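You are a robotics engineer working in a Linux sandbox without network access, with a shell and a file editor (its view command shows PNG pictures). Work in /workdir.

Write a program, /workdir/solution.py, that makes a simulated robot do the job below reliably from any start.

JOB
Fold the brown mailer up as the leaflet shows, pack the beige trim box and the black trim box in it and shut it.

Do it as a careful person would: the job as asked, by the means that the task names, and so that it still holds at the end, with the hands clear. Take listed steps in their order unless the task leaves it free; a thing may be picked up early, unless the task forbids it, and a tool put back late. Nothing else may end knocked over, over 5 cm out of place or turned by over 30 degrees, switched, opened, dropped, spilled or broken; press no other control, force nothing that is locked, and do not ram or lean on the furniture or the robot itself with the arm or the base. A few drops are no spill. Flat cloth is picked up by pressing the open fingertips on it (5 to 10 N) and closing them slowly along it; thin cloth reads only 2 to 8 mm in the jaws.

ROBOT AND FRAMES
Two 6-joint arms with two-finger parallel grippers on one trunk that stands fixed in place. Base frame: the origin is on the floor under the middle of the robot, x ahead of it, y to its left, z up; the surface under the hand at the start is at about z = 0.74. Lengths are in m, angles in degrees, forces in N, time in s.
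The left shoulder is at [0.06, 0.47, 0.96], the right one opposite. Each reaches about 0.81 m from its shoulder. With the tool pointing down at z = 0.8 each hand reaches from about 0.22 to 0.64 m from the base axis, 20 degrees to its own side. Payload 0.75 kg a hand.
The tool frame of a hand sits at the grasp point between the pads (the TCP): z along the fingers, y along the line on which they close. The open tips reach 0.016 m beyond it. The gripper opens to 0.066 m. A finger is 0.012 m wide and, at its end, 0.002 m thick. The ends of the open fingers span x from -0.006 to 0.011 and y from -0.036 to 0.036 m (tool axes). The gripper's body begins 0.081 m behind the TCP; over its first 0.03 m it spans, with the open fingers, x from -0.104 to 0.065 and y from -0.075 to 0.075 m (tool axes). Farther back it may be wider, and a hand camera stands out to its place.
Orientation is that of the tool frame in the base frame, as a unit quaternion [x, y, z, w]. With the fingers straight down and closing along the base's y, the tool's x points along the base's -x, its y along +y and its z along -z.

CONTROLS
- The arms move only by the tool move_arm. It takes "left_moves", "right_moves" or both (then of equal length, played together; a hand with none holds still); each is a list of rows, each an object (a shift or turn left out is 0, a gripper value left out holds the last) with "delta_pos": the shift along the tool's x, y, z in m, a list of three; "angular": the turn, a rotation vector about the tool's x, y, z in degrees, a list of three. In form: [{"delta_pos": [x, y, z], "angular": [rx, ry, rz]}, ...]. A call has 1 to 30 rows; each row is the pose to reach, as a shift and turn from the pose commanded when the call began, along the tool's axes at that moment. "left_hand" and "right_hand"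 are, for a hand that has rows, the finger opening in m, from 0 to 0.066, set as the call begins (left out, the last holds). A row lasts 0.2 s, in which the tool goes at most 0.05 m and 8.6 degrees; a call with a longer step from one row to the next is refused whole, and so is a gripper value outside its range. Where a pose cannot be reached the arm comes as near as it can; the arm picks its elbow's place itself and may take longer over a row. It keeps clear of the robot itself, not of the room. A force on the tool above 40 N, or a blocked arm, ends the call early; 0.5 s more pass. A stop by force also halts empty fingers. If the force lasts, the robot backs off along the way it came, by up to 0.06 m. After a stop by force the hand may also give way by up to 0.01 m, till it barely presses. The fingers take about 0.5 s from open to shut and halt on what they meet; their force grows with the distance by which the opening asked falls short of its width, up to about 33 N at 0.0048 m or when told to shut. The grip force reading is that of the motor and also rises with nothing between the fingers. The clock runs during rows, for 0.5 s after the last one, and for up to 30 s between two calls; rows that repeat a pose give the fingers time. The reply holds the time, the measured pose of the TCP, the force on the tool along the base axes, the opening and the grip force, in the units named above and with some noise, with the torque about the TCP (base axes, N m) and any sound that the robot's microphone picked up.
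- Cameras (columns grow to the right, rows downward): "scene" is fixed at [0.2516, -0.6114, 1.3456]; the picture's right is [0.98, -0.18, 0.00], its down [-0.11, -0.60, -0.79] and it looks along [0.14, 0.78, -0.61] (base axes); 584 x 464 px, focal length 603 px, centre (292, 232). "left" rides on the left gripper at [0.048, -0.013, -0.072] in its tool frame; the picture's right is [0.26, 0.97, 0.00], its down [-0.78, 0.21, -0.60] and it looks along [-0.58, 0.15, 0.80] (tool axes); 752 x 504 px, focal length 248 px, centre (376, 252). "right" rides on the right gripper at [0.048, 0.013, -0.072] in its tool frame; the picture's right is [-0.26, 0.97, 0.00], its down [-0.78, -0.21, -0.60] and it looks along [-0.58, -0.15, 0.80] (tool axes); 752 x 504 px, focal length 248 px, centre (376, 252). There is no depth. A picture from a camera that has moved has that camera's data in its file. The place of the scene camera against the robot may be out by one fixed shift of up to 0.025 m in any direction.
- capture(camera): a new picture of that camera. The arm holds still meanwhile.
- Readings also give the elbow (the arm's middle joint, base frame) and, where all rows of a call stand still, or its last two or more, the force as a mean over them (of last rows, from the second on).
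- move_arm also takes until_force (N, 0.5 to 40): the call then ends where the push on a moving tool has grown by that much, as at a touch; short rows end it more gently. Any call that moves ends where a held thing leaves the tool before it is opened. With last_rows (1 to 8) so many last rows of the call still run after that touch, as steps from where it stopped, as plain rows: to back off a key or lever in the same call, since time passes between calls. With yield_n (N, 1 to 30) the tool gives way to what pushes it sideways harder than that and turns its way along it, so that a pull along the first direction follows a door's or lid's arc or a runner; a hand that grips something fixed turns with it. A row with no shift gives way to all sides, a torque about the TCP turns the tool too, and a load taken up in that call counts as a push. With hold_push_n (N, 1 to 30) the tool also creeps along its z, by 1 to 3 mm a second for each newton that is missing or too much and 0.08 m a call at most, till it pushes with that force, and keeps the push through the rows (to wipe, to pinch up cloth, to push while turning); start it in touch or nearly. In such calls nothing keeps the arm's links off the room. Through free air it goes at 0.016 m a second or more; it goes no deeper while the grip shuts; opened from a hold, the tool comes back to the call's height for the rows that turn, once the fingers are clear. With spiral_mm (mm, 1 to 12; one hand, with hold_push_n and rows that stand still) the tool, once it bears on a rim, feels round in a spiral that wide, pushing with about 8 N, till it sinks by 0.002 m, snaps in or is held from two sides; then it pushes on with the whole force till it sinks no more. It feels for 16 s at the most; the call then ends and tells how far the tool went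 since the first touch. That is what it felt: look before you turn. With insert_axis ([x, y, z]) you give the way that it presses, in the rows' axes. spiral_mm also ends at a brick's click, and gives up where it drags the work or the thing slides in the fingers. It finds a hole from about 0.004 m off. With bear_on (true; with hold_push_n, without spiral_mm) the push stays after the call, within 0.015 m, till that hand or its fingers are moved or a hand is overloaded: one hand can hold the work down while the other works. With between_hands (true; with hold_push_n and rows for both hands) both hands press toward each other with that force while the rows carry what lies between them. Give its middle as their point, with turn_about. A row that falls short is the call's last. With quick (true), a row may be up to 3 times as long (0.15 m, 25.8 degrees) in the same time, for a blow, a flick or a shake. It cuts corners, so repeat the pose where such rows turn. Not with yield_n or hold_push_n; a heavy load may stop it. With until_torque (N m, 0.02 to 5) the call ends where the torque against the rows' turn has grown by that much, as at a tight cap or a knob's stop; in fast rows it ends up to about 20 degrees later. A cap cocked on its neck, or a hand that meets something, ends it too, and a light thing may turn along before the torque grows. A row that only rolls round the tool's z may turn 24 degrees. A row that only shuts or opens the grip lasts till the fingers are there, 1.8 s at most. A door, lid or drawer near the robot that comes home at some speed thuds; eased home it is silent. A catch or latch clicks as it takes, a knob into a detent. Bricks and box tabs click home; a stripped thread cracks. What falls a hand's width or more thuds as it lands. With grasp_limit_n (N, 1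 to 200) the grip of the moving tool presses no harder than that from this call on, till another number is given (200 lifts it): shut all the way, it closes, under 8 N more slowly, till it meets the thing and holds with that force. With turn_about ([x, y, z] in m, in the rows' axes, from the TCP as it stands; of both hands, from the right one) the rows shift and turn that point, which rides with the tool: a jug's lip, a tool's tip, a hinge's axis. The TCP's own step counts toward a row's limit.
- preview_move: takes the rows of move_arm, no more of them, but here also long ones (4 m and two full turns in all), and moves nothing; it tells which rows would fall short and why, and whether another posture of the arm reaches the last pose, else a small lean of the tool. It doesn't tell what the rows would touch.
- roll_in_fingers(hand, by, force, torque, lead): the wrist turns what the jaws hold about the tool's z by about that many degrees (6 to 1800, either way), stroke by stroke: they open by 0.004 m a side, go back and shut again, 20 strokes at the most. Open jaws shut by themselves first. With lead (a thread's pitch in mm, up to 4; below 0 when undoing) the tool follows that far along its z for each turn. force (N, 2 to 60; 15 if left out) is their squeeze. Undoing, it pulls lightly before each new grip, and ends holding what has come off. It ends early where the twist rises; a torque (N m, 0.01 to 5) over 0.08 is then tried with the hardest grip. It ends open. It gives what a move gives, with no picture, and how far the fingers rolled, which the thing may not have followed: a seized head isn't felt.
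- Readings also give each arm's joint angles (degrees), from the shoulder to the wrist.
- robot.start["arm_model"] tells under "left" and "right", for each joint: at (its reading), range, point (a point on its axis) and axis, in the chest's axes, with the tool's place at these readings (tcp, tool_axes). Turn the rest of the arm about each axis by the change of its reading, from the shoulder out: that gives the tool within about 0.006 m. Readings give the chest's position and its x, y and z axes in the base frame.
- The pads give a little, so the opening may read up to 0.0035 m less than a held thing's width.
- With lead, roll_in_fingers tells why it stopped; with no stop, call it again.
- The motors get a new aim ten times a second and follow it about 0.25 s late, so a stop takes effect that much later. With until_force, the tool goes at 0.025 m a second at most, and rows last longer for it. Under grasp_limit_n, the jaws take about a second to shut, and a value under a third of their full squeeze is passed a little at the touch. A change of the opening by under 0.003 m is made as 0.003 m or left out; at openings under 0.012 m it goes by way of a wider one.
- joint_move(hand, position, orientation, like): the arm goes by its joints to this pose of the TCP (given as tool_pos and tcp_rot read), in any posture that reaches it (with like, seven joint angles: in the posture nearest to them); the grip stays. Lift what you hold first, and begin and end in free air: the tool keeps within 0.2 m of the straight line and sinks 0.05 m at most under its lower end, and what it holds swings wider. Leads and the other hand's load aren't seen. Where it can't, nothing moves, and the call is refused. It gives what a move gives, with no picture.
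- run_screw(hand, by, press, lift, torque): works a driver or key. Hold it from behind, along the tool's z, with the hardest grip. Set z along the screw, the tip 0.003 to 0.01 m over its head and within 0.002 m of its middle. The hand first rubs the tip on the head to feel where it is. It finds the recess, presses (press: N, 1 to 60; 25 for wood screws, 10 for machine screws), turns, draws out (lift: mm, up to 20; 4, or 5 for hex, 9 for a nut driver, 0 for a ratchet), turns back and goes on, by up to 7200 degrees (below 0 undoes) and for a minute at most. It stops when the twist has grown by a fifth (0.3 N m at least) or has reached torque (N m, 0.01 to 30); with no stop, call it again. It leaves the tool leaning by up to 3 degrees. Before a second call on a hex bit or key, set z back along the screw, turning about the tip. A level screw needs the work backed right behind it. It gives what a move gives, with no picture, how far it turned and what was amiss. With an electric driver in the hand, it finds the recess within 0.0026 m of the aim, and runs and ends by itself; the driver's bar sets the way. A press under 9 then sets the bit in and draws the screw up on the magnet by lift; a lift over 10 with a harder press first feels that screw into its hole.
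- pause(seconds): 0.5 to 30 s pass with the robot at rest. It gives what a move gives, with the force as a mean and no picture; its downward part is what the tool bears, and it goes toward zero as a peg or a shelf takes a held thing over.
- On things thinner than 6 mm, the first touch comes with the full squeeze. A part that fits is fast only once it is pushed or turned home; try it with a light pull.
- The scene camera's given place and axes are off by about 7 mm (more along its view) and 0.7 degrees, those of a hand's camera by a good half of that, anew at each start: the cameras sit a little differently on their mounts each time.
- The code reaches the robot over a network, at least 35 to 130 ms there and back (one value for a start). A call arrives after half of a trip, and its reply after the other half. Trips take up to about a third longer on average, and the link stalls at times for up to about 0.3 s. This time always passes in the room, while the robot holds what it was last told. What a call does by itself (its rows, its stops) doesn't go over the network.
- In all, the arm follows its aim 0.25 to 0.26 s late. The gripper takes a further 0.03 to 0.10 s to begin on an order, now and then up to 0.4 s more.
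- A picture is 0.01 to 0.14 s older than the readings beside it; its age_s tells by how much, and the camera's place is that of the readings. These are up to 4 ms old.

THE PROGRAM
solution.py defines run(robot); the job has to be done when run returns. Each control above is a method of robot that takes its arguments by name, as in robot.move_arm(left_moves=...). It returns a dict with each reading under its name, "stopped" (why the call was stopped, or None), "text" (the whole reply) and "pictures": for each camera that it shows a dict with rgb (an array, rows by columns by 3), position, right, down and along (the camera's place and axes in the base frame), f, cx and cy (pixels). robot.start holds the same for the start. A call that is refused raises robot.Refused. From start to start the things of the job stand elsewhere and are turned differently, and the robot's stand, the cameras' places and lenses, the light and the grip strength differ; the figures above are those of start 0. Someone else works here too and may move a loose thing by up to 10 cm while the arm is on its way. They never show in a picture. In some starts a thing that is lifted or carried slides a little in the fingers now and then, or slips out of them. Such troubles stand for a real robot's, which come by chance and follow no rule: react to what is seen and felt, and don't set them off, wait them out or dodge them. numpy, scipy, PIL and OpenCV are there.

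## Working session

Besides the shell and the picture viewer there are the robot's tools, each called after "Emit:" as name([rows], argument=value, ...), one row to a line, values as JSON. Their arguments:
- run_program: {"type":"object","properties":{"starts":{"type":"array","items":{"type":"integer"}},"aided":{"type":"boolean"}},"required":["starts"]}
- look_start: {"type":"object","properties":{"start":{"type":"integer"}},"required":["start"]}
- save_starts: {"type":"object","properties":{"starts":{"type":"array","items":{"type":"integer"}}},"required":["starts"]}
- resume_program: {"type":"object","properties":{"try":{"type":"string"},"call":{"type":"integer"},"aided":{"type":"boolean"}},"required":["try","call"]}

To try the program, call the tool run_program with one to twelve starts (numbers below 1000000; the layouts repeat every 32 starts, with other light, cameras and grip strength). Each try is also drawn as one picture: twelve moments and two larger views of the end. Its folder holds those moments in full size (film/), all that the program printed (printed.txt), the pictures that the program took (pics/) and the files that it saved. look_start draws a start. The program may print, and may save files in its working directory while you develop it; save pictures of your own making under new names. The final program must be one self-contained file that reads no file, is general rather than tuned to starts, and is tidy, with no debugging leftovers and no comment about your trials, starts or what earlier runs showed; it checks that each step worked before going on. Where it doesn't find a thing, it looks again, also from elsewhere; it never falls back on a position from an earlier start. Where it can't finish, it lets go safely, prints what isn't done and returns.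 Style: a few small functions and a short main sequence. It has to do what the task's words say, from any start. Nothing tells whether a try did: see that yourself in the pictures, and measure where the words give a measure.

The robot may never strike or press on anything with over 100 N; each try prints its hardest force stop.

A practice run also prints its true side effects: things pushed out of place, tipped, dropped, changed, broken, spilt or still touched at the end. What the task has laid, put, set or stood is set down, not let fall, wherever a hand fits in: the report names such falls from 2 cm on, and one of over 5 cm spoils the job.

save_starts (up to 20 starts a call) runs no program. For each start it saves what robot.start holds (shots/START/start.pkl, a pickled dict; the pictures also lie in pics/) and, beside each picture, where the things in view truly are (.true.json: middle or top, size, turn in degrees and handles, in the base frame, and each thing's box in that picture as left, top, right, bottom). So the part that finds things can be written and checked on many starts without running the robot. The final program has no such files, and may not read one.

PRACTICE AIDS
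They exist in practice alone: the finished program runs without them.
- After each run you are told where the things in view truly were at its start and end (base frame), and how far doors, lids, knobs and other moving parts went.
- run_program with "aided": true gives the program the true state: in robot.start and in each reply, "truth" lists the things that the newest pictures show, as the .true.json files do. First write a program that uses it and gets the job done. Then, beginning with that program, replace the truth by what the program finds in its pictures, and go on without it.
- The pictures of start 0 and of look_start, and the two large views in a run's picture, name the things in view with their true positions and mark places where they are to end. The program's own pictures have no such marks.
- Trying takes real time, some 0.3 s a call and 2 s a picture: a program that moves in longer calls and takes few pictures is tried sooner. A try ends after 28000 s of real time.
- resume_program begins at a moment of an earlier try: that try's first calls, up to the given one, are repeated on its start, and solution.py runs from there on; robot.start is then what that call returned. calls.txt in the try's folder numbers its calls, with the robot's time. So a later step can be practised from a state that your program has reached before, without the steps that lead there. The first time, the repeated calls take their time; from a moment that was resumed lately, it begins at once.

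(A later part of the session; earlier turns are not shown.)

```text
truly, parts that move: brown mailer back wall turns from 90 (shut) to 0 (open) degrees: -0 at the start, -0 to 147.3 on the way, 91.1 at the end; brown mailer left back ear turns from 90 (shut) to 0 (open) degrees: 0 at the start, -26.7 to 167.8 on the way, 89.5 at the end; brown mailer lid turns from 90 (shut) to 0 (open) degrees: -0 at the start, -8.2 to 91.3 on the way, 91.3 at the end; brown mailer left outer wall turns from 90 (shut) to 0 (open) degrees: -0 at the start, -9.1 to 90.7 on the way, 89.6 at the end; brown mailer left lid wing turns from 90 (shut) to 0 (open) degrees: 0 at the start, 0 to 172 on the way, 102.3 at the end; brown mailer right back ear turns from 90 (shut) to 0 (open) degrees: 0 at the start, -26 to 163.4 on the way, 89.5 at the end; brown mailer right inner wall turns from 90 (shut) to 0 (open) degrees: 0 at the start, 0 to 109.9 on the way, 85.4 at the end; brown mailer left wall top turns from 90 (shut) to 0 (open) degrees: 0 at the start, -0.4 to 98.7 on the way, 90.6 at the end
The mailer is shut.

start 450: the program ran to its end; ended at 1723 s after 844 calls; force stops 0; side effects: none; picture: runs/125_start450/film.png
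truly, at the start (base frame, m): brown mailer middle [0.251, 0.039, 0.741], turned -76.0 degrees; trim box middle [0.553, -0.153, 0.75], turned 59.0 degrees; brown mailer inside top [0.255, 0.04, 0.743], turned -76.0 degrees; trim box middle [0.429, -0.139, 0.75], turned -111.0 degrees; brown mailer right inner wall middle [0.298, -0.144, 0.741], turned to 0.0 degrees (shut 90.0, open 0.0); brown mailer back wall middle [0.334, 0.061, 0.741], turned to -0.0 degrees (shut 90.0, open 0.0); brown mailer left back ear middle [0.306, 0.166, 0.741], turned to 0.0 degrees (shut 90.0, open 0.0); brown mailer lid middle [0.415, 0.081, 0.741], turned to -0.0 degrees (shut 90.0, open 0.0); brown mailer right wall top middle [0.289, -0.111, 0.741], turned to 0.0 degrees (shut 90.0, open 0.0); brown mailer left lid wing middle [0.391, 0.178, 0.741], turned to 0.0 degrees (shut 90.0, open 0.0); brown mailer left outer wall middle [0.221, 0.156, 0.741], turned to -0.0 degrees (shut 90.0, open 0.0); brown mailer right outer wall middle [0.281, -0.077, 0.741], turned to -0.0 degrees (shut 90.0, open 0.0); brown mailer left wall top middle [0.213, 0.189, 0.741], turned to 0.0 degrees (shut 90.0, open 0.0); brown mailer right back ear middle [0.359, -0.045, 0.741], turned to 0.0 degrees (shut 90.0, open 0.0); brown mailer tuck flap middle [0.493, 0.101, 0.741], turned to -0.0 degrees (shut 90.0, open 0.0); brown mailer right lid wing middle [0.44, -0.016, 0.741], turned to 0.0 degrees (shut 90.0, open 0.0)
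truly, at the end (base frame, m): brown mailer right wall top middle [0.377, -0.045, 0.804], turned to 90.7 degrees (shut 90.0, open 0.0); brown mailer left wall top middle [0.38, 0.126, 0.805], turned to 89.7 degrees (shut 90.0, open 0.0); brown mailer right outer wall middle [0.377, -0.048, 0.773], turned to 89.6 degrees (shut 90.0, open 0.0); brown mailer right lid wing middle [0.379, -0.034, 0.779], turned to 96.4 degrees (shut 90.0, open 0.0); brown mailer right inner wall middle [0.377, -0.041, 0.773], turned to 88.6 degrees (shut 90.0, open 0.0); brown mailer left outer wall middle [0.381, 0.129, 0.773], turned to 89.6 degrees (shut 90.0, open 0.0); brown mailer left inner wall middle [0.38, 0.122, 0.774], turned to 89.6 degrees (shut 90.0, open 0.0); brown mailer left lid wing middle [0.381, 0.112, 0.78], turned to 102.2 degrees (shut 90.0, open 0.0); brown mailer lid middle [0.379, 0.04, 0.802], turned to 91.3 degrees (shut 90.0, open 0.0); brown mailer front wall middle [0.324, 0.041, 0.773], turned to 89.2 degrees (shut 90.0, open 0.0); brown mailer tuck flap middle [0.327, 0.041, 0.772], turned to 88.3 degrees (shut 90.0, open 0.0); brown mailer back wall middle [0.432, 0.039, 0.773], turned to 91.1 degrees (shut 90.0, open 0.0); leather swatch middle [0.301, 0.54, 0.758], turned -90.0 degrees; leather swatch middle [0.223, 0.54, 0.758], turned -90.0 degrees; leather swatch middle [0.379, 0.54, 0.758], turned -90.0 degrees; swatch rest middle [0.34, 0.54, 0.748], turned -90.0 degrees
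truly, parts that move: brown mailer right inner wall turns from 90 (shut) to 0 (open) degrees: 0 at the start, 0 to 108.1 on the way, 88.6 at the end; brown mailer back wall turns from 90 (shut) to 0 (open) degrees: -0 at the start, -0 to 146.7 on the way, 91.1 at the end; brown mailer left back ear turns from 90 (shut) to 0 (open) degrees: 0 at the start, -24.9 to 167.8 on the way, 89.5 at the end; brown mailer lid turns from 90 (shut) to 0 (open) degrees: -0 at the start, -9 to 91.3 on the way, 91.3 at the end; brown mailer right wall top turns from 90 (shut) to 0 (open) degrees: 0 at the start, -0.1 to 92.9 on the way, 90.7 at the end; brown mailer left lid wing turns from 90 (shut) to 0 (open) degrees: 0 at the start, 0 to 172 on the way, 102.2 at the end; brown mailer left outer wall turns from 90 (shut) to 0 (open) degrees: -0 at the start, -0 to 90.6 on the way, 89.6 at the end; brown mailer right outer wall turns from 90 (shut) to 0 (open) degrees: -0 at the start, -0.1 to 91.3 on the way, 89.6 at the end
set_aside: the box had to be drawn nearer first
The mailer is shut.
```

```bash
cd /workdir && cmp solution.py runs/125_start405/solution.py && echo same; cat src/e_steps.py
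```

```text
same


# ---------------------------------------------------------------- keeping the mailer in its place

TIGHT, LOOSE = (14, 13, 4), (22, 16, 7)  # how far it may be off in x, y and yaw


def drag(job):
    """Slides the flat blank towards its home under a fingertip of each hand."""
    start, paths = job.pose(), {}
    for hand, s in SIDE.items():
        spot = min(((s * 150, 25, CARD), (s * 110, 85, CARD), (s * 105, 180, CARD)),
                   key=lambda spot: abs(place(job.where, spot)[0] - 350))
        axes = job.square(Goal(spot, tilted(s * 15))).axes
        job.press(hand, Goal(spot, axes), 5)
        points = [place(np.linalg.inv(job.where) @ on_table(*start + (job.home - start) * share), spot)
                  for share in np.linspace(0, 1.1, 5)]
        paths[hand] = [job.within_reach(hand, Goal(b, axes, unit(b - a) * 2.5 + (0, 0, -5)))
                       for a, b in zip(points, points[1:])]
    job.play(paths, step=20)
    job.believe(dict(zip(POSE, job.home)))
    for hand in HANDS:
        job.lift(hand, 60)
        job.park(hand)


def hold_front(job, hand, force=18):
    """Pinches the front wall, keeping it upright and the mailer down on the table."""
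    s = SIDE[hand]
    grip = Goal((s * 32, job.on("front", 0, -100, CARD / 2)[1], 44), tilted(s * 35, 0, s * 90))
    job.travel(hand, shifted(grip, s * 120, -10, 130), shifted(grip, s * 35, 0, 60), opening=44)
    job.reach(hand, shifted(grip, s * 18, 0, 32))
    job.move(hand, grip, step=10)
    job.pinch(hand)
    job.move(hand, shifted(grip, w=-1, push=(0, 0, -force)))


def let_go(job, hand):
    """Releases the front wall."""
    s = SIDE[hand]
    job.relax(hand)
    job.jaws(hand, 30)
    job.move(hand, shifted(job.aim(hand), s * 35, 0, 60))
    job.park(hand, shifted(job.aim(hand), s * 85, -10, 70))


def slide(job):
    """Slides the mailer to its home by its front wall."""
    hand = "left" if job.mailer["y"] + job.home[1] > 120 else "right"
    hold_front(job, hand, 0)
    grip = job.aim(hand)
    job.believe(dict(zip(POSE, job.home)))
    job.move(hand, grip, grip, step=12)
    let_go(job, hand)


def bring_home(job, slack):
    """Moves the mailer until it is seen within this slack of its home."""
    for _ in range(5):
        if np.all(abs(job.pose() - job.home) < slack) or job.mailer["lid"] > 25:
            return
        before = dict(zip(POSE, job.pose()))
        job.attempt(slide if job.mailer["front"] > 70 else drag)
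        job.look(before)
    if np.any(abs(job.pose() - job.home) > (40, 40, 15)):
        raise Stuck("the mailer cannot be laid square")


def lay_at(job, x, y, yaw):
    """Lays the mailer where the wrists have the reach and the room for the next steps."""
    job.home = np.array([x, y, yaw])
    bring_home(job, TIGHT)


def fold(job, marks, step, *arguments, besides=None):
    """Repeats a step until the mailer is seen past all its marks. Other creases may move, as given in besides."""
    def short():
        return [name for name, mark in marks.items() if job.mailer[name] < mark]

    for slack in (LOOSE, LOOSE, TIGHT, TIGHT, TIGHT):
        if not short():
            return
        bring_home(job, slack)
        job.attempt(step, *arguments)
        job.look({**{name: mark + 10 for name, mark in marks.items()}, **(besides or {})})
    if short():
        raise Stuck(f"the mailer's {' and '.join(short())} would not fold")


# ---------------------------------------------------------------- front and back walls

def prick_up(job, s, edge, v, press, grip, angle):
    """Catches a flat panel's edge with one fingertip and tips it up about the other, so that a finger fits under."""
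    hand = "left" if place(job.where, (s * 125, 0, 0))[1] > 0 else "right"
    arm = job.arms[hand]
    lean = s * 2.3 + arm.skew
    level = Goal((s * (edge - 45), v, 0), tilted(lean), NO_PUSH, s * 17)
    job.travel(hand, shifted(level, w=60), opening=OPEN)
    job.reach(hand, shifted(level, w=10))
    job.bear_on(hand, shifted(level, w=2), press)
    middle = job.tip(hand)
    job.jaws(hand, 0, grip)
    opening = arm.opening()
    if opening < 30:
        arm.skew -= 2 * np.sign(job.tip(hand)[0] - middle[0])
        raise Missed("a fingertip slid over the card")
    pivot = job.aim(hand, s * opening / 2)
    tipped = pivot._replace(axes=tilted(lean - s * angle), push=(0, 0, -press))
    job.move(hand, tipped)
    job.pause()
    job.move(hand, shifted(tipped, w=2), opening=opening + 4)
    job.move(hand, shifted(pivot, w=45))
    job.park(hand)


def slip_under(job, e, swing, holder):
    """Holds the base down and slips a left finger under the ear and on under the back (e = 1) or front wall."""
    axes, wall = tilted(-60, 0, 0, swing), "back" if e > 0 else "front"
    if job.mailer[wall] < 10:
        fold(job, {f"left {wall} ear": 12}, prick_up, -1, 133.5, e * 81, 16, 8, 38)
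    job.travel("left", Goal((-170, e * 92, 45), axes, NO_PUSH, 33), opening=OPEN)
    job.press("right", holder, 22)
    job.reach("left", Goal((-142, e * 92, 10), axes, NO_PUSH, 33))
    job.move("left", Goal((-110, e * 95, 5), axes, NO_PUSH, 33), step=8)
    job.move("left", *[Goal((u, e * 96, w), axes, (push, 0, 0), 33)
                       for u, w, push in ((-95, 3, 0), (-87, 3, 2), (-80, 4, 4), (-74, 7, 4))], step=3)


def outside_wall(e, angle, u, r, gap=0):
    """A point r up the back (e = 1) or front wall, gap off its outer face, and the way that folds the wall."""
    inwards = np.array([0, -e * sin(angle), cos(angle)])
    return np.array([u, e * (54.1 + r * cos(angle)), 1.3 + r * sin(angle)]) - inwards * (1.3 + gap), inwards


def lift_back(job):
    """Raises the back wall from below, so that it stays part way up."""
    def at(angle, u=-75, r=40, force=0):
        point, inwards = outside_wall(1, angle, u, r)
        push = inwards * force + (2 * (force and angle < 50), 0, 0)
        return Goal(point, tilted(-60, 0, angle, -12 * sin(angle) ** 3), push, 33)

    slip_under(job, 1, 0, Goal((10, -10, CARD), tilted(27, 0, -63, -30)))
    job.move("left", *[at(angle, force=3) for angle in (20, 30, 45, 60, 75, 90, 98)], step=4)
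    job.pause()
    job.move("left", *[at(angle, -78, 38) for angle in (80, 60, 48)], at(45, -165, 42))
    job.lift("right")
    job.park("right")
    job.park("left", Goal((-200, 40, 120), tilted(-45)))


def lift_front(job):
    """Raises the front wall from below, so that it stays part way up."""
    def at(angle, u=-72, force=0):
        point, inwards = outside_wall(-1, angle, u, 37)
        push = inwards * force + (2 * bool(force), 0, 0)
        return Goal(point - (0, 8, 4), tilted(-60 + 10 * sin(angle) ** 2, 0, 0, -8 * cos(angle)), push, 33)

    slip_under(job, -1, -8, Goal((45, 20, CARD), tilted(27)))
    job.move("left", *[at(angle, force=3) for angle in (20, 30, 45, 60, 75, 90, 98)], step=4)
    job.pause()
    job.move("left", *[at(angle, -78) for angle in (80, 60, 45)], at(45, -165))
    job.lift("right")
    job.park("right")
    job.park("left", Goal((-200, -70, 120), tilted(-45)))


def fold_front(job):
    """Comes down before the front wall's top edge and folds the wall well past upright."""
    def at(angle, force=0):
        r, gap = (np.interp(angle, (30, 60, 90, 120, 150), keys) for keys in ((62, 56, 48, 45, 44), (17, 15, 9, 5, 3)))
        point, inwards = outside_wall(-1, angle, -30, r, gap)
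        return Goal(point, tilted(-30), inwards * force)

    job.press("right", Goal((45, 20, CARD), tilted(27)), 22)
    rest = min(job.mailer["front"], 75)
    job.travel("left", shifted(at(rest), -30, -12, 60), opening=0)
    job.reach("left", shifted(at(rest), -12, -12, 22))
    job.move("left", shifted(at(rest), v=-10), *[at(angle, 2) for angle in np.linspace(rest, 148, 9)], step=6)
    job.pause(8)
    job.move("left", *[at(angle) for angle in (130, 110, 90, 70)], shifted(at(70), -30, -5, 55), step=10)
    job.lift("right")
    job.park("right")
    job.park("left")


def fold_back(job):
    """Pushes the lid over from behind, then slides down it and folds the back wall well past upright."""
    def at(angle, u, r, gap, lean, pitch=0, force=0):
        point, inwards = outside_wall(1, angle, u, r, gap)
        return Goal(point, tilted(-lean, pitch), inwards * force)

    job.press("right", Goal((146, 0, CARD), tilted(30, 0, 90)), 22)
    rest = job.mailer["back"]
    job.travel("left", Goal((-190, 0, 130), tilted(-50)), at(rest, -165, 190, 45, 70), opening=0)
    over = [at(65, -45, 190, 15, 68), at(90, -45, 190, 9, 60), at(115, -35, 180, 4, 48), at(130, -25, 150, 2, 38)]
    down = [at(132, -20, 100, 1, 32, -8, 1), at(135, -20, 50, 1, 28, -15, 3), at(146, -20, 45, 1, 28, -10, 5),
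            at(156, -20, 45, 1, 28, -5, 8)]
    job.move("left", at(rest, -45, 190, 45, 70), *over, step=15)
    job.move("left", *down, step=8)
    job.pause(8)
    job.move("left", at(135, -20, 50, 1, 28, -15), at(128, -20, 100, 1, 32, -8), *over[:0:-1],
             at(72, -45, 190, 20, 65), at(72, -170, 190, 20, 65), step=20)
    job.park("left", Goal((-200, 0, 170), tilted(-50)))
    job.lift("right")
    job.park("right")


def raise_walls(job):
    """Tips up the side flaps' ends while the blank lies flat, then raises the front and back walls."""
    lay_at(job, 342, job.lane() if job.lane() < 110 else 165, -93)
    for side in ("right", "left"):
        fold(job, {f"{side} inner": 9}, prick_up, SIDE[side], 217.5, 0, 22, 13, 38)
    job.home = np.array([352, job.lane(), -90])
    fold(job, {"back": 25}, lift_back)
    fold(job, {"front": 32}, lift_front)
    fold(job, {"front": 73}, fold_front, besides={f"{side} front ear": -8 for side in SIDE})
    lay_at(job, 352, job.lane(), -87)
    fold(job, {"back": 75}, fold_back, besides={f"{side} back ear": -12 for side in SIDE})


# ---------------------------------------------------------------- ears

# At each angle of an ear: the fingertip's height up the wall, and the hand's lean, roll and swing.
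EAR_SWEEPS = {"back": ((0, 16, 48, -55, 10), (30, 16, 48, -55, 5), (60, 16, 48, -50, -10), (80, 16, 48, -35, -12),
                       (110, 20, 48, -10, -10), (140, 22, 50, 0, -12), (165, 22, 54, 0, -22)),
              "front": ((0, 28, 36, 90, 0), (90, 26, 42, 90, -8), (130, 32, 36, 90, -6), (165, 40, 30, 90, 0))}


def fold_ear(job, hand, wall):
    """Sweeps an ear well past square, with the hand turned so that it clears the lid's wing."""
    s, e, ear = SIDE[hand], 1 if wall == "back" else -1, f"{hand} {wall} ear"
    angles, *columns = zip(*EAR_SWEEPS[wall])

    def at(angle, gap, r=37, rise=0, force=0):
        height, lean, roll, swing = (np.interp(angle, angles, column) for column in columns)
        panel = folded({**job.mailer, ear: angle})[ear]
        point = place(panel, (s * (85 + r), e * (54.1 + height + rise), -gap))
        return Goal(point, tilted(s * lean, 0, s * roll, s * swing), panel[:3, 2] * force)

    start = min(job.mailer[ear], 60) - 10
    job.travel(hand, Goal((s * 155, e * 50, 110), at(0, 0).axes), at(start, 16, 46, 36), opening=0)
    job.reach(hand, at(start, 16, 42, 5))
    job.move(hand, *[at(angle, 5, force=2) for angle in np.linspace(start + 10, 168, 12)], step=8)
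    job.pause(4)
    job.move(hand, *[at(angle, 7) for angle in (145, 125, 105, 85)], shifted(at(80, 45), w=35), step=15)


def fold_two_ears(job, hand):
    """Folds the ears on one side in, while the other hand holds the front wall."""
    hold_front(job, OTHER[hand])
    job.look({"front": 88}, [hand])
    for wall in ("back", "front"):
        if job.mailer[f"{hand} {wall} ear"] < 82:
            fold_ear(job, hand, wall)
    job.park(hand)
    let_go(job, OTHER[hand])


def stand_back(job):
    """Pushes the back wall upright again, by the root of the left wing."""
    def at(angle, u=-98, gap=0, force=0):
        point, inwards = outside_wall(1, angle, u, 98, gap + 6)
        return Goal(point, tilted(-62, 0, 30, -25), inwards * force)

    rest = min(job.mailer["back"] - 4, 62)
    hold_front(job, "right")
    job.travel("left", Goal((-200, 20, 130), tilted(-50)), at(rest, -170, 8), opening=0)
    job.move("left", at(rest, gap=8), at(75, force=0.5), at(92, force=1), step=10)
    job.pause()
    job.move("left", at(75), at(75, -170, 10), step=15)
    job.park("left", Goal((-200, 20, 130), tilted(-50)))
    let_go(job, "right")


def fold_ears(job):
    for side in ("right", "left"):
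        lay_at(job, 371, job.lane(), -87)
        fold(job, {f"{side} back ear": 82, f"{side} front ear": 82}, fold_two_ears, side, besides={"back": 68})
    fold(job, {"back": 78}, stand_back)


# ---------------------------------------------------------------- side walls

def raise_side(job, hand):
    """Slips the shut fingers under a side flap and stands it up."""
    s, rest = SIDE[hand], job.mailer[f"{hand} outer"]

    def at(angle, r, lean, along=0, up=0):
        point = (s * (88 + r * cos(angle) + 2 * sin(angle)), -5, r * sin(angle))
        return Goal(point, tilted(s * lean), (-s * (along * cos(angle) + up * sin(angle)), 0, up * cos(angle)))

    if rest < 20:
        job.travel(hand, Goal((s * 234, -5, 60), tilted(s * 32)), opening=0)
        job.reach(hand, Goal((s * 232, -5, 5), tilted(s * 32)))
        job.move(hand, Goal((s * 215, -5, 4), tilted(s * 32), (-s, 0, 0)), step=6)
        way = [at(12, 122, 32, 1.5), at(25, 117, 36, 1.5), at(40, 104, 44), at(55, 80, 52)]
    else:
        job.travel(hand, Goal((s * 225, -5, 90), tilted(s * 55)), opening=0)
        job.reach(hand, Goal((s * 215, -5, 22), tilted(s * 58)))
        way = [at(20, 62, 62), at(40, 54, 62), at(55, 54, 60)]
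    job.move(hand, *way, at(70, 60, 55, up=2), at(80, 56, 58, up=2), step=8)


# The fingertip's u and w, the hand's lean and pitch, the opening, and the pushes downwards and inwards.
BREAK_TOP = ((99, 76, 62, 0, 22, 0, 0), (91, 76, 62, 0, 22, 0, 0), (87, 76, 62, 0, 22, 0, 2),
             (83, 75.5, 62, 0, 22, 1, 5), (79, 73, 62, 0, 25, 3, 6), (75, 68, 62, 0, 31, 5, 4))
ROLL_OVER = ((89.5, 44, 61, 0, 44, 0, 1), (89.5, 38, 57, 2, 44, 1, 1), (89.5, 32, 47, 5, 41, 1, 1),
             (89.5, 32, 32, 10, 33, 1, 1), (89, 29, 14, 20, 31, 1, 0), (89, 20, 0, 25, 36, 0, 0))


def roll_side(job, hand):
    """Bends the inner wall over the ears with the upper finger, while the lower one braces the outer wall."""
    s = SIDE[hand]
    for keys, finger in ((BREAK_TOP, s), (ROLL_OVER, -s)):
        for u, w, lean, pitch, opening, down, inwards in keys:
            goal = Goal((s * u, -5, w), tilted(s * lean, pitch), (-s * inwards, 0, -down), finger * opening / 2)
            job.move(hand, goal, step=6, opening=opening)


def lock_side(job, hand, clicks):
    """Pinches the double wall shut while pulling up, so that its tabs glide over the base, then wipes them home."""
    s = SIDE[hand]

    def at(opening, w, down=0):
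        return Goal((s * 89.5, -3, w), tilted(0, 25), (0, 0, -down), -s * opening / 2)

    for pull, grip in ((3, 8), (5, 12), (5, 6), (7, 10)):
        job.move(hand, at(26, 21), opening=26)
        job.move(hand, at(12, 21, -pull), opening=0)
        job.pause(0.5)
        job.move(hand, at(9, 22), opening=0, grip=grip)
        job.pause(0.5)
        job.move(hand, at(9, 20, grip), at(9, 16, 2 * grip), step=2)
        job.relax(hand)
        if job.clicks < clicks:
            job.jaws(hand, 0)
        if job.clicks >= clicks:
            break
    job.jaws(hand, 22)
    job.move(hand, Goal((s * 85, -6, 50), tilted(0, 25)), Goal((s * 85, -25, 105), tilted(0, 25)))


def seat_side(job, hand):
    """Presses the wall's top level with the fingertips laid across it, which drives the tabs right into their slots."""
    s = SIDE[hand]
    job.press(hand, Goal((s * 84, -8, 67), tilted(0, 25, s * 90, s * 30)), 24, above=40)
    job.pause(3)
    job.lift(hand, 110)


def locked(side):
    """How a side's creases stand once its tabs have clicked home."""
    angles = {"tabs": 1, "outer": 90, "top": 88, "inner": 92, "back ear": 90, "front ear": 90}
    return {f"{side} {name}": angle for name, angle in angles.items()}


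def fold_side(job, hand):
    """Raises, rolls and locks one side wall, while the other hand holds the front wall."""
    clicks = job.clicks
    hold_front(job, OTHER[hand])
    job.look(hands=[hand])
    try:
        raise_side(job, hand)
        roll_side(job, hand)
        lock_side(job, hand, clicks + 2)
    finally:
        if job.clicks > clicks:
            job.believe(locked(hand))
    if job.mailer[f"{hand} tabs"]:
        seat_side(job, hand)
    job.park(hand)
    let_go(job, OTHER[hand])


def fold_sides(job):
    for side, home in (("right", (348, job.lane(), -87)), ("left", (382, 42, -97))):
        lay_at(job, *home)
        fold(job, {f"{side} outer": 82, f"{side} tabs": 1}, fold_side, side, besides=locked(side))
        job.believe(locked(side))
```

View /workdir/runs/125_start405/film.png

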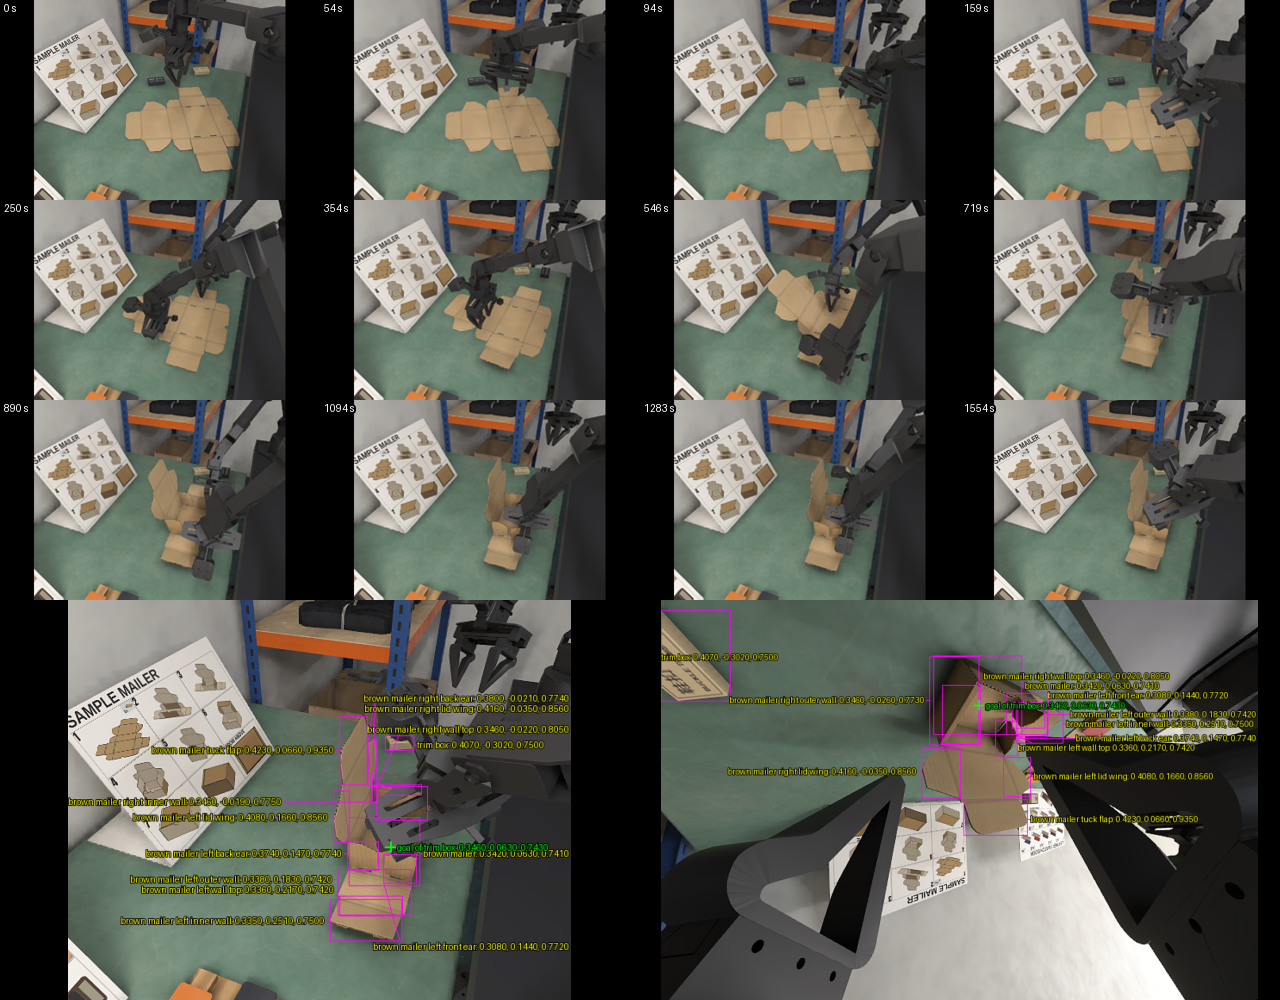

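```bash
cd /workdir && cat rs.sh mk.sh s.sh o.sh; ls src; wc -l src/dbg* ; cat src/dbg*.py | head -150; cat x1.py
```

```text
#!/bin/bash
# rs.sh RUN CALL script
cd /workdir; python3 -c "
import pickle,glob
print('SAVED='+repr(pickle.load(open(glob.glob('runs/$1*/states.pkl')[0],'rb'))[$2]))" > src/_state.py
./mk.sh _state.py $3
#!/bin/bash
cd /workdir/src; cat [a-h]_*.py dbg.py "$@" > ../solution.py; python3 -m py_compile ../solution.py
#!/bin/bash
# s.sh RUN : summary
for d in /workdir/runs/$1 /workdir/runs/$1_*; do [ -d $d ] || continue; echo "--- $d"; grep -E "^==|^!!|calibration|boxes|look .*:|look . 0\.[0-7]" $d/out.txt | grep -v "^== [0-9]*  >> STAGE" | cut -c1-${W:-150}; grep -A12 Traceback $d/printed.txt; done
#!/bin/bash
# o.sh RUN [from call] [to call]
for d in /workdir/runs/$1 /workdir/runs/$1_*; do [ -d $d ] || continue; echo "--- $d"; awk -v a=${2:-0} -v b=${3:-99999} '/^[#.][0-9]/{n=substr($1,2)+0} n>=a&&n<=b&&!/^\./' $d/out.txt | cut -c1-${W:-170}; tail -4 $d/printed.txt; done
_state.py
a_geometry.py
b_sight.py
b_things.py
c_arms.py
d_job.py
dbg.py
e_steps.py
f_boxes.py
g_lid.py
h_main.py
x1.py
x2.py
x_cal.py
x_cal2.py
x_srv.py
156 src/dbg.py


# ---- development harness
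DRY=False
LAYOUTS=[(292, 108, -54, -330), (408, 197, -64, -230), (251, 39, -76, -330), (311, 169, -79, -280), (288, 56, -59, -330), (348, 153, -80, -280), (332, 98, -100, -380), (318, 105, -125, -330), (422, 200, -85, -280), (322, 83, -81, -280), (282, 125, -121, -330), (296, 89, -114, -380), (338, 80, -84, -330), (311, 225, -110, -230), (362, 132, -70, -330), (331, 123, -84, -330), (264, 39, -70, -430), (256, 90, -75, -380), (350, 3, -99, -430), (251, 96, -116, -280), (275, 54, -91, -380), (328, 49, -63, -380), (342, 136, -69, -280), (341, 137, -81, -330), (327, 186, -81, -280), (309, 178, -60, -280), (293, 254, -103, -230), (310, 184, -79, -280), (398, 156, -76, -280), (276, 192, -100, -230), (321, -24, -93, -430), (356, 139, -114, -330)]
import pickle, sys, time, zlib
from scipy.ndimage import distance_transform_edt
np.set_printoptions(suppress=True,precision=2,linewidth=200)
_f=open('out.txt','w')
def log(*a): print(*a,file=_f,flush=True)
def fmt(v,n=0): return '('+' '.join(f'{x:.{n}f}'.replace('-0','0') if abs(x)<.5*10**-n else f'{x:.{n}f}' for x in v)+')'
NAMES={'front wall':'front','back wall':'back','lid':'lid','tuck flap':'tuck'}
for _s in HANDS:
    for _k,_v in {'front ear':'front ear','back ear':'back ear','outer wall':'outer','wall top':'top','inner wall':'inner','lid wing':'wing'}.items(): NAMES[f'{_s} {_k}']=f'{_s} {_v}'
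def short(n): return n if ' ' not in n else ''.join(w[0] for w in n.split()[1:-1])+n.split()[-1]+n[0].upper()
def _prism(secs,step=6):
    out=[]
    for (z0,*a),(z1,*b) in zip(secs,secs[1:]):
        for t in np.linspace(0,1,int(abs(z1-z0)/step)+2):
            x0,x1,y0,y1=np.array(a)*(1-t)+np.array(b)*t; X,Y=np.meshgrid(np.linspace(x0,x1,int(abs(x1-x0)/step)+2),np.linspace(y0,y1,int(abs(y1-y0)/step)+2)); m=np.ones(X.shape,bool)
            if 0<t<1: m[1:-1,1:-1]=0
            out.append(np.c_[X[m],Y[m],X[m]*0+z0+(z1-z0)*t])
    return np.vstack(out)
_FING=_prism([(16,-3.5,8.5,0,2),(-40,-21,25,5,24),(-60,-26,28,6,27),(-81,-18,20,6,26)])
_PARTS={'rail':_prism([(-81,-28,28,-76,76),(-105,-28,28,-76,76)]),'body':_prism([(-105,-38,22,-25,25),(-165,-38,25,-32,32),(-225,-25,25,-35,35)],9),'d405':_prism([(-98,-104,-80,-25,25),(-122,-112,-40,-25,25),(-142,-85,-40,-25,25)])}
_CAM=_prism([(-72,50,62,-10,10),(-84,25,67,-12,12),(-95,25,58,-12,12)])
_SDF={}
for _n,_p in PANELS.items():
    _m=np.zeros((700,700),'u1'); cv2.fillPoly(_m,[np.round(np.array(_p.outline)+350).astype('i4')],1); _SDF[_n]=distance_transform_edt(1-_m).astype('f4')
def handpts(h,tool,g):
    d=dict(_PARTS,cam=_CAM+[0,13*SIDE[h],0],fing=np.vstack([(_FING+[0,g/2,0])*[1,k,1] for k in (1,-1)])); return {k:place(tool,v) for k,v in d.items()}
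def gap(pts,F):
    best=(99,'')
    for n,w in F.items():
        q=(pts-w[:3,3])@w[:3,:3]; q=q[abs(q[:,2]-1.3)<22]
        if len(q):
            i=np.clip(np.round(q[:,:2]+350).astype(int),0,699); best=min(best,(np.hypot(_SDF[n][i[:,1],i[:,0]],np.maximum(abs(q[:,2]-1.3)-1.3,0)).min(),n))
    return best
def near(h,tools,g,state,fingers,other=None,edge=None,margin=0):
    F=panel_frames([state.get(k,0) for k in STATE]); o={}
    for tool in tools:
        d=handpts(h,tool,g); a=np.vstack(list(d.values()))
        for k,v in d.items():
            if k=='fing' and not fingers: continue
            t,n=min(gap(v,F),(v[:,2].min()-740,'table')); o[f'{k}/{short(n)}']=min(t,o.get(f'{k}/{short(n)}',99))
        o['trunk']=min(o.get('trunk',99),np.linalg.norm(np.maximum(a[:,[0,2]]-[170,840],0),axis=1).min()-8)
        if edge: o['rack']=min(o.get('rack',99),np.hypot(np.maximum(385-a[:,0],0),np.maximum(a[:,1]-edge+18,0)).min()-8)
        if other is not None: o['hand']=min(o.get('hand',99),other.query(a[::4],distance_upper_bound=40)[0].min()-10)
    return ' '.join(f'{k}:{v:.0f}' for k,v in o.items() if v<(margin or (7 if fingers else 3)))
class Spy:
    def __init__(s,robot):
        s._r=robot; s.kept={}; s.start=robot.start; s.Refused=robot.Refused; s.n=0; s.job=None; s.true={}; s.shown={}; s.boxes=[]; s.tilt=0; s.pics=[]; s.states={}; s.seen=set(); s.rows={h:[] for h in HANDS}; s.gauge=np.zeros(3); s.bad=0
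        s.upd(robot.start); s.first=[s.true.get(k,0) for k in STATE[:3]]
        if 'SAVED' in globals(): s.start=dict(s.start,pictures={h:dict(right=[1,0,0],down=[0,1,0],along=[0,0,1],position=[0,0,0]) for h in HANDS})
    def upd(s,r):
        if 'truth' in r: s.seen=set()
        new=[b for b in r.get('truth',[]) if b['name']=='trim box']
        if len(new)==1 and len(s.boxes)==2: new=new+[max(s.boxes,key=lambda b:np.hypot(*np.subtract(b['centre'],new[0]['centre'])[:2]))]
        elif len(new)==1 and len(s.boxes)==1 and np.hypot(*np.subtract(s.boxes[0]['centre'],new[0]['centre'])[:2])>.03: new=new+s.boxes
        if new: s.boxes=new
        for t in r.get('truth',[]):
            if t['name']=='brown mailer': s.true.update(x=t['centre'][0]*1000,y=t['centre'][1]*1000,yaw=t['yaw']); s.tilt=t['tilt']; s.seen|={'x','y','yaw'}
            if 'now' in t and t['name'][13:] in NAMES: s.true[NAMES[t['name'][13:]]]=t['now']; s.seen.add(NAMES[t['name'][13:]])
    def changes(s):
        now=dict(s.true,tilt=s.tilt); o={k:v for k,v in now.items() if abs(v-s.shown.get(k,0))>1.4}; s.shown.update(o)
        return ' '.join(f'{short(k)}={v:.0f}' for k,v in o.items())
    def who(s):
        f=sys._getframe(2); o=[]
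        while f:
            if f.f_code.co_name not in ('call','send','play','move','picture','pause','<module>','<lambda>','run','main') and f.f_code.co_filename==sys._getframe().f_code.co_filename: o.append(f.f_code.co_name)
            f=f.f_back
        return '<'.join(o[:2])
    def extra(s,r): return [l for l in r['text'].split('\n') if l and not any(l.startswith(p) for p in ('t:','left_','right_','chest','left joints','right joints','stops so'))]
    def state(s):
        if not s.true: return s.job.mailer
        return {**s.job.mailer,**s.true,**{k:s.true[k]+d for k,d in zip(STATE,s.gauge)}}
    def move_arm(s,**k):
        from scipy.spatial import cKDTree
        r=s._r.move_arm(**k); s.n+=1; s.upd(r); b=s.job; who=s.who()
        for a in b.arms.values(): a.reading=r
        for h in HANDS:
            if h+'_moves' not in k: continue
            a=b.arms[h]; y=getattr(a,'y',0); tip=b.tip(h,y); g=a.opening(); n=len(k[h+'_moves']); rows,s.rows[h]=s.rows[h][:n],s.rows[h][n:]
            e=tip-place(np.linalg.inv(b.where)@(rows[-1][0] if rows else a.aim()),fingertip(y)); free=who.startswith('travel'); o=b.arms[OTHER[h]]
            c=near(h,[t for t,_ in rows[::2]]+[a.tool()] if free else [a.tool()],g,s.state(),free,cKDTree(np.vstack(list(handpts(o.hand,o.tool(),o.opening()).values()))[::3]),getattr(b,'edge',None))
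            Q=np.array([q for _,q in rows]+[a.joints]); lim=Q[:,4].min()<10 or Q[:,4].max()>122 or abs(Q[:,[3,5]]).max()>170 or Q[:,1].min()<-100
            ch=s.changes(); ex=s.extra(r)+(['H'+fmt(b.where[:3,:3].T@r[o.hand+'_wrist_force'])] if np.linalg.norm(r[o.hand+'_wrist_force'])>30 else []); dull=not(c or lim or ch or ex) and who.split('<')[0] in ('travel','reach','lift','jaws','press') and (np.linalg.norm(e)<6 or 'press' in who)
            log(f'{"." if dull else "#"}{s.n}',who,h[0],fmt(tip),'e'+fmt(e),*([] if free else ['F'+fmt(b.where[:3,:3].T@r[h+'_wrist_force'])]),*(['g%.1f'%g] if 1<g<65.5 else []),*(['q'+fmt(Q[:,3:].min(0))+fmt(Q[:,3:].max(0))] if lim else []),*ex,ch,*(['|',c] if c else []))
        return r
    def pause(s,**k):
        r=s._r.pause(**k); s.n+=1; s.upd(r); o=s.extra(r)+[s.changes()]
        if any(o): log(f'#{s.n} pause',*o,*['g%.1f'%(r[h+'_opening']*1000) for h in HANDS if .004<r[h+'_opening']<.06])
        return r
    def joint_move(s,**k):
        r=s._r.joint_move(**k); s.n+=1; s.upd(r); s.rows={h:[] for h in HANDS}; return r
    def capture(s,camera):
        r=s._r.capture(camera=camera); s.n+=1; s.upd(r); p=r['pictures'][camera]; a=s.job.arms.get(camera)
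        s.pics.append(dict(n=s.n,who=s.who(),h=camera,jpg=cv2.imencode('.png',p['rgb'])[1],pic={k:v for k,v in p.items() if k!='rgb'},true=dict(s.true),seen=set(s.seen),tilt=s.tilt,boxes=s.boxes,belief=dict(s.job.mailer),gauge=s.gauge,
            **(dict(q=a.read_joints(),camera=a.tool()@a.mount,mount=a.mount,opening=a.opening()) if a else {})))
        return r
    def keep(s,tag=''):
        j=s.job; d={k:v for k,v in j.__dict__.items() if k!='robot'}; d['arms']={h:dict(a.__dict__,reading=None) for h,a in j.arms.items()}
        s.states[s.n]=zlib.compress(pickle.dumps((d,s.true,s.n,s.gauge))); t=s.true or j.mailer; o={k:v for k,v in t.items() if abs(v-s.kept.get(k,0))>2.5}; s.kept.update(o); log(f'== {s.n}',' '.join(f'{short(k)}={v:.0f}' for k,v in o.items()),'>>',tag)
    def load(s,j):
        s.job=j
        if 'SAVED' in globals():
            d,t,s.n,s.gauge=pickle.loads(zlib.decompress(SAVED)); s.true={**t,**s.true}; s.shown=dict(s.true); arms=d.pop('arms'); j.__dict__.update(d)
            for h in HANDS: j.arms[h].__dict__.update(arms[h]); j.arms[h].reading=s.start
    def save(s):
        pickle.dump(s.states,open('states.pkl','wb')); pickle.dump(s.pics,open('pics.pkl','wb'))
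_command=Arm.command
def _cmd(self,goal):
    self.y=goal.y; r=_command(self,goal); SPY.rows[self.hand].append((self.aim(),self.joints)); return r
Arm.command=_cmd
_locate=locate
def locate(views,guesses):
    t0=time.time(); m=_locate(views,guesses); s=SPY; st=m.state(); t=s.state()
    log(f'#{s.n} look {len(views)} {m.share:.2f} {time.time()-t0:.0f}s',fmt([st[k] for k in POSE]),*(['err',fmt([st[k]-t[k] for k in POSE])] if s.true else []),*[f'{short(k)}:{st[k]:.0f}/{t[k]:.0f}' for k in CREASES if abs(st[k]-t[k])>5])
    return m
_fit_errors=fit_errors
def fit_errors(job,S):
    ok=_fit_errors(job,S)
    if ok and SPY.true: SPY.gauge=job.pose()-[SPY.true[k] for k in POSE]
    log('calibration',ok,[sum(x.hand==h for x in S) for h in HANDS],'gauge',fmt(SPY.gauge,1),*[fmt(a.zero,1) for a in job.arms.values()]); return ok
_find_boxes=find_boxes
def find_boxes(job,count):
    B=_find_boxes(job,count); log(f'#{SPY.n} boxes edge {job.edge}',*[fmt(b) for b in B],'true',*[fmt([*np.array(b['centre'])*1000,b['yaw'],b.get('tilt',0)]) for b in SPY.boxes]); return B
_plan_carry=plan_carry
def plan_carry(*a):
    r=_plan_carry(*a)
    if sys._getframe(1).f_code.co_name=='approach_box': log(f'#{SPY.n} plan {r[0]:.0f}',fmt(r[1]),*r[2:])
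    return r
_attempt=Job.attempt
def _att(job,step,*a):
    SPY.keep(step.__name__+' '+' '.join(f'{x:g}' if np.isscalar(x) and not isinstance(x,str) else x if isinstance(x,str) else '' for x in a[:3])); return _attempt(job,step,*a)
Job.attempt=_att
def print(*a,_p=print,**k):
    _p(*a,**k)
    if 'file' not in k: _p(f'!! {SPY.n}',*a,file=_f,flush=True)
FIRST,LAST=0,99
def main(job):
    for name,stage in STAGES[FIRST:LAST]:
        SPY.keep('STAGE '+name)
        if not any(_attempt(job,stage) for _ in range(3)): raise Stuck('held up')
    print('done')
def run(robot):
    global SPY
    SPY=Spy(robot); job=Job(SPY); SPY.load(job)
    try: main(job)
    except (Missed,Stuck) as e: print('STOPPED',repr(e))cat: x1.py: No such file or directory
```

```bash
cd /workdir && awk '$2>1000 && $2<1190 {printf "%s %s %s; ", $1,$2,substr($4,1,4)}' runs/125_start405/calls.txt
```

```text
478 1000.4 move; 479 1001.8 move; 480 1002.6 move; 481 1002.6 capt; 482 1002.7 capt; 483 1008.9 move; 484 1012.0 move; 485 1013.2 move; 486 1014.6 move; 487 1015.6 move; 488 1017.3 move; 489 1018.1 move; 490 1018.1 capt; 491 1020.8 move; 492 1022.0 move; 493 1023.2 move; 494 1028.2 move; 495 1029.3 move; 496 1030.3 move; 497 1031.0 move; 498 1031.8 move; 499 1033.1 move; 500 1034.1 move; 501 1035.0 move; 502 1035.8 move; 503 1037.1 move; 504 1038.4 move; 505 1039.2 join; 506 1040.0 join; 507 1040.9 move; 508 1042.5 move; 509 1045.2 move; 510 1047.0 move; 511 1048.3 move; 512 1049.6 move; 513 1050.6 paus; 514 1051.5 move; 515 1052.5 paus; 516 1054.3 move; 517 1055.7 move; 518 1056.9 move; 519 1058.2 move; 520 1059.2 move; 521 1060.2 paus; 522 1061.2 move; 523 1062.3 paus; 524 1064.4 move; 525 1066.2 move; 526 1067.5 move; 527 1068.8 move; 528 1069.7 move; 529 1070.8 paus; 530 1071.8 move; 531 1072.8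 paus; 532 1074.7 move; 533 1075.9 move; 534 1077.1 move; 535 1078.4 move; 536 1079.4 move; 537 1080.4 paus; 538 1081.4 move; 539 1082.5 paus; 540 1084.2 move; 541 1085.8 move; 542 1087.1 move; 543 1088.0 move; 544 1089.4 move; 545 1094.4 move; 546 1096.0 move; 547 1096.9 move; 548 1098.1 move; 549 1104.0 move; 550 1107.2 move; 551 1108.1 move; 552 1109.1 move; 553 1109.1 capt; 554 1109.2 capt; 555 1116.5 move; 556 1119.7 move; 557 1120.8 move; 558 1122.3 move; 559 1123.8 move; 560 1125.6 move; 561 1126.3 move; 562 1126.4 capt; 563 1130.9 move; 564 1132.2 move; 565 1136.4 move; 566 1137.6 move; 567 1138.6 move; 568 1139.3 move; 569 1140.1 move; 570 1141.4 move; 571 1142.3 move; 572 1143.3 move; 573 1144.1 move; 574 1145.0 move; 575 1146.8 move; 576 1149.0 move; 577 1150.1 move; 578 1150.9 move; 579 1152.2 move; 580 1153.2 paus; 581 1154.0 move; 582 1155.1 paus; 583 1156.9 move; 584 1158.3 move; 585 1159.6 move; 586 1160.4 move; 587 1161.3 move; 588 1162.4 paus; 589 1163.9 move; 590 1164.9 paus; 591 1167.1 move; 592 1169.0 move; 593 1170.2 move; 594 1171.5 move; 595 1172.5 move; 596 1173.5 paus; 597 1175.0 move; 598 1176.1 paus; 599 1178.0 move; 600 1179.2 move; 601 1180.5 move; 602 1181.7 move; 603 1182.7 move; 604 1183.8 paus; 605 1184.7 move; 606 1185.8 paus; 607 1187.6 move; 608 1189.2 move; 
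```

```bash
cd /workdir && cp solution.py final_v3.py && cat src/x1.py src/x2.py; ./mk.sh x1.py; tail -3 solution.py
```

```text
def main(job):
    for h in HANDS:
        job.anchor(h); job.arms[h].restart()
    job.believe(dict(x=369,y=39,yaw=-90)); job.look()
    pack(job); print('packed')
def look_inside(job):
    t=_look_inside(job); log(f'#{SPY.n} boxes inside {t.sum()/3600:.2f}',fmt(free_place(t) if t.sum()<5400 else ())); return t
```

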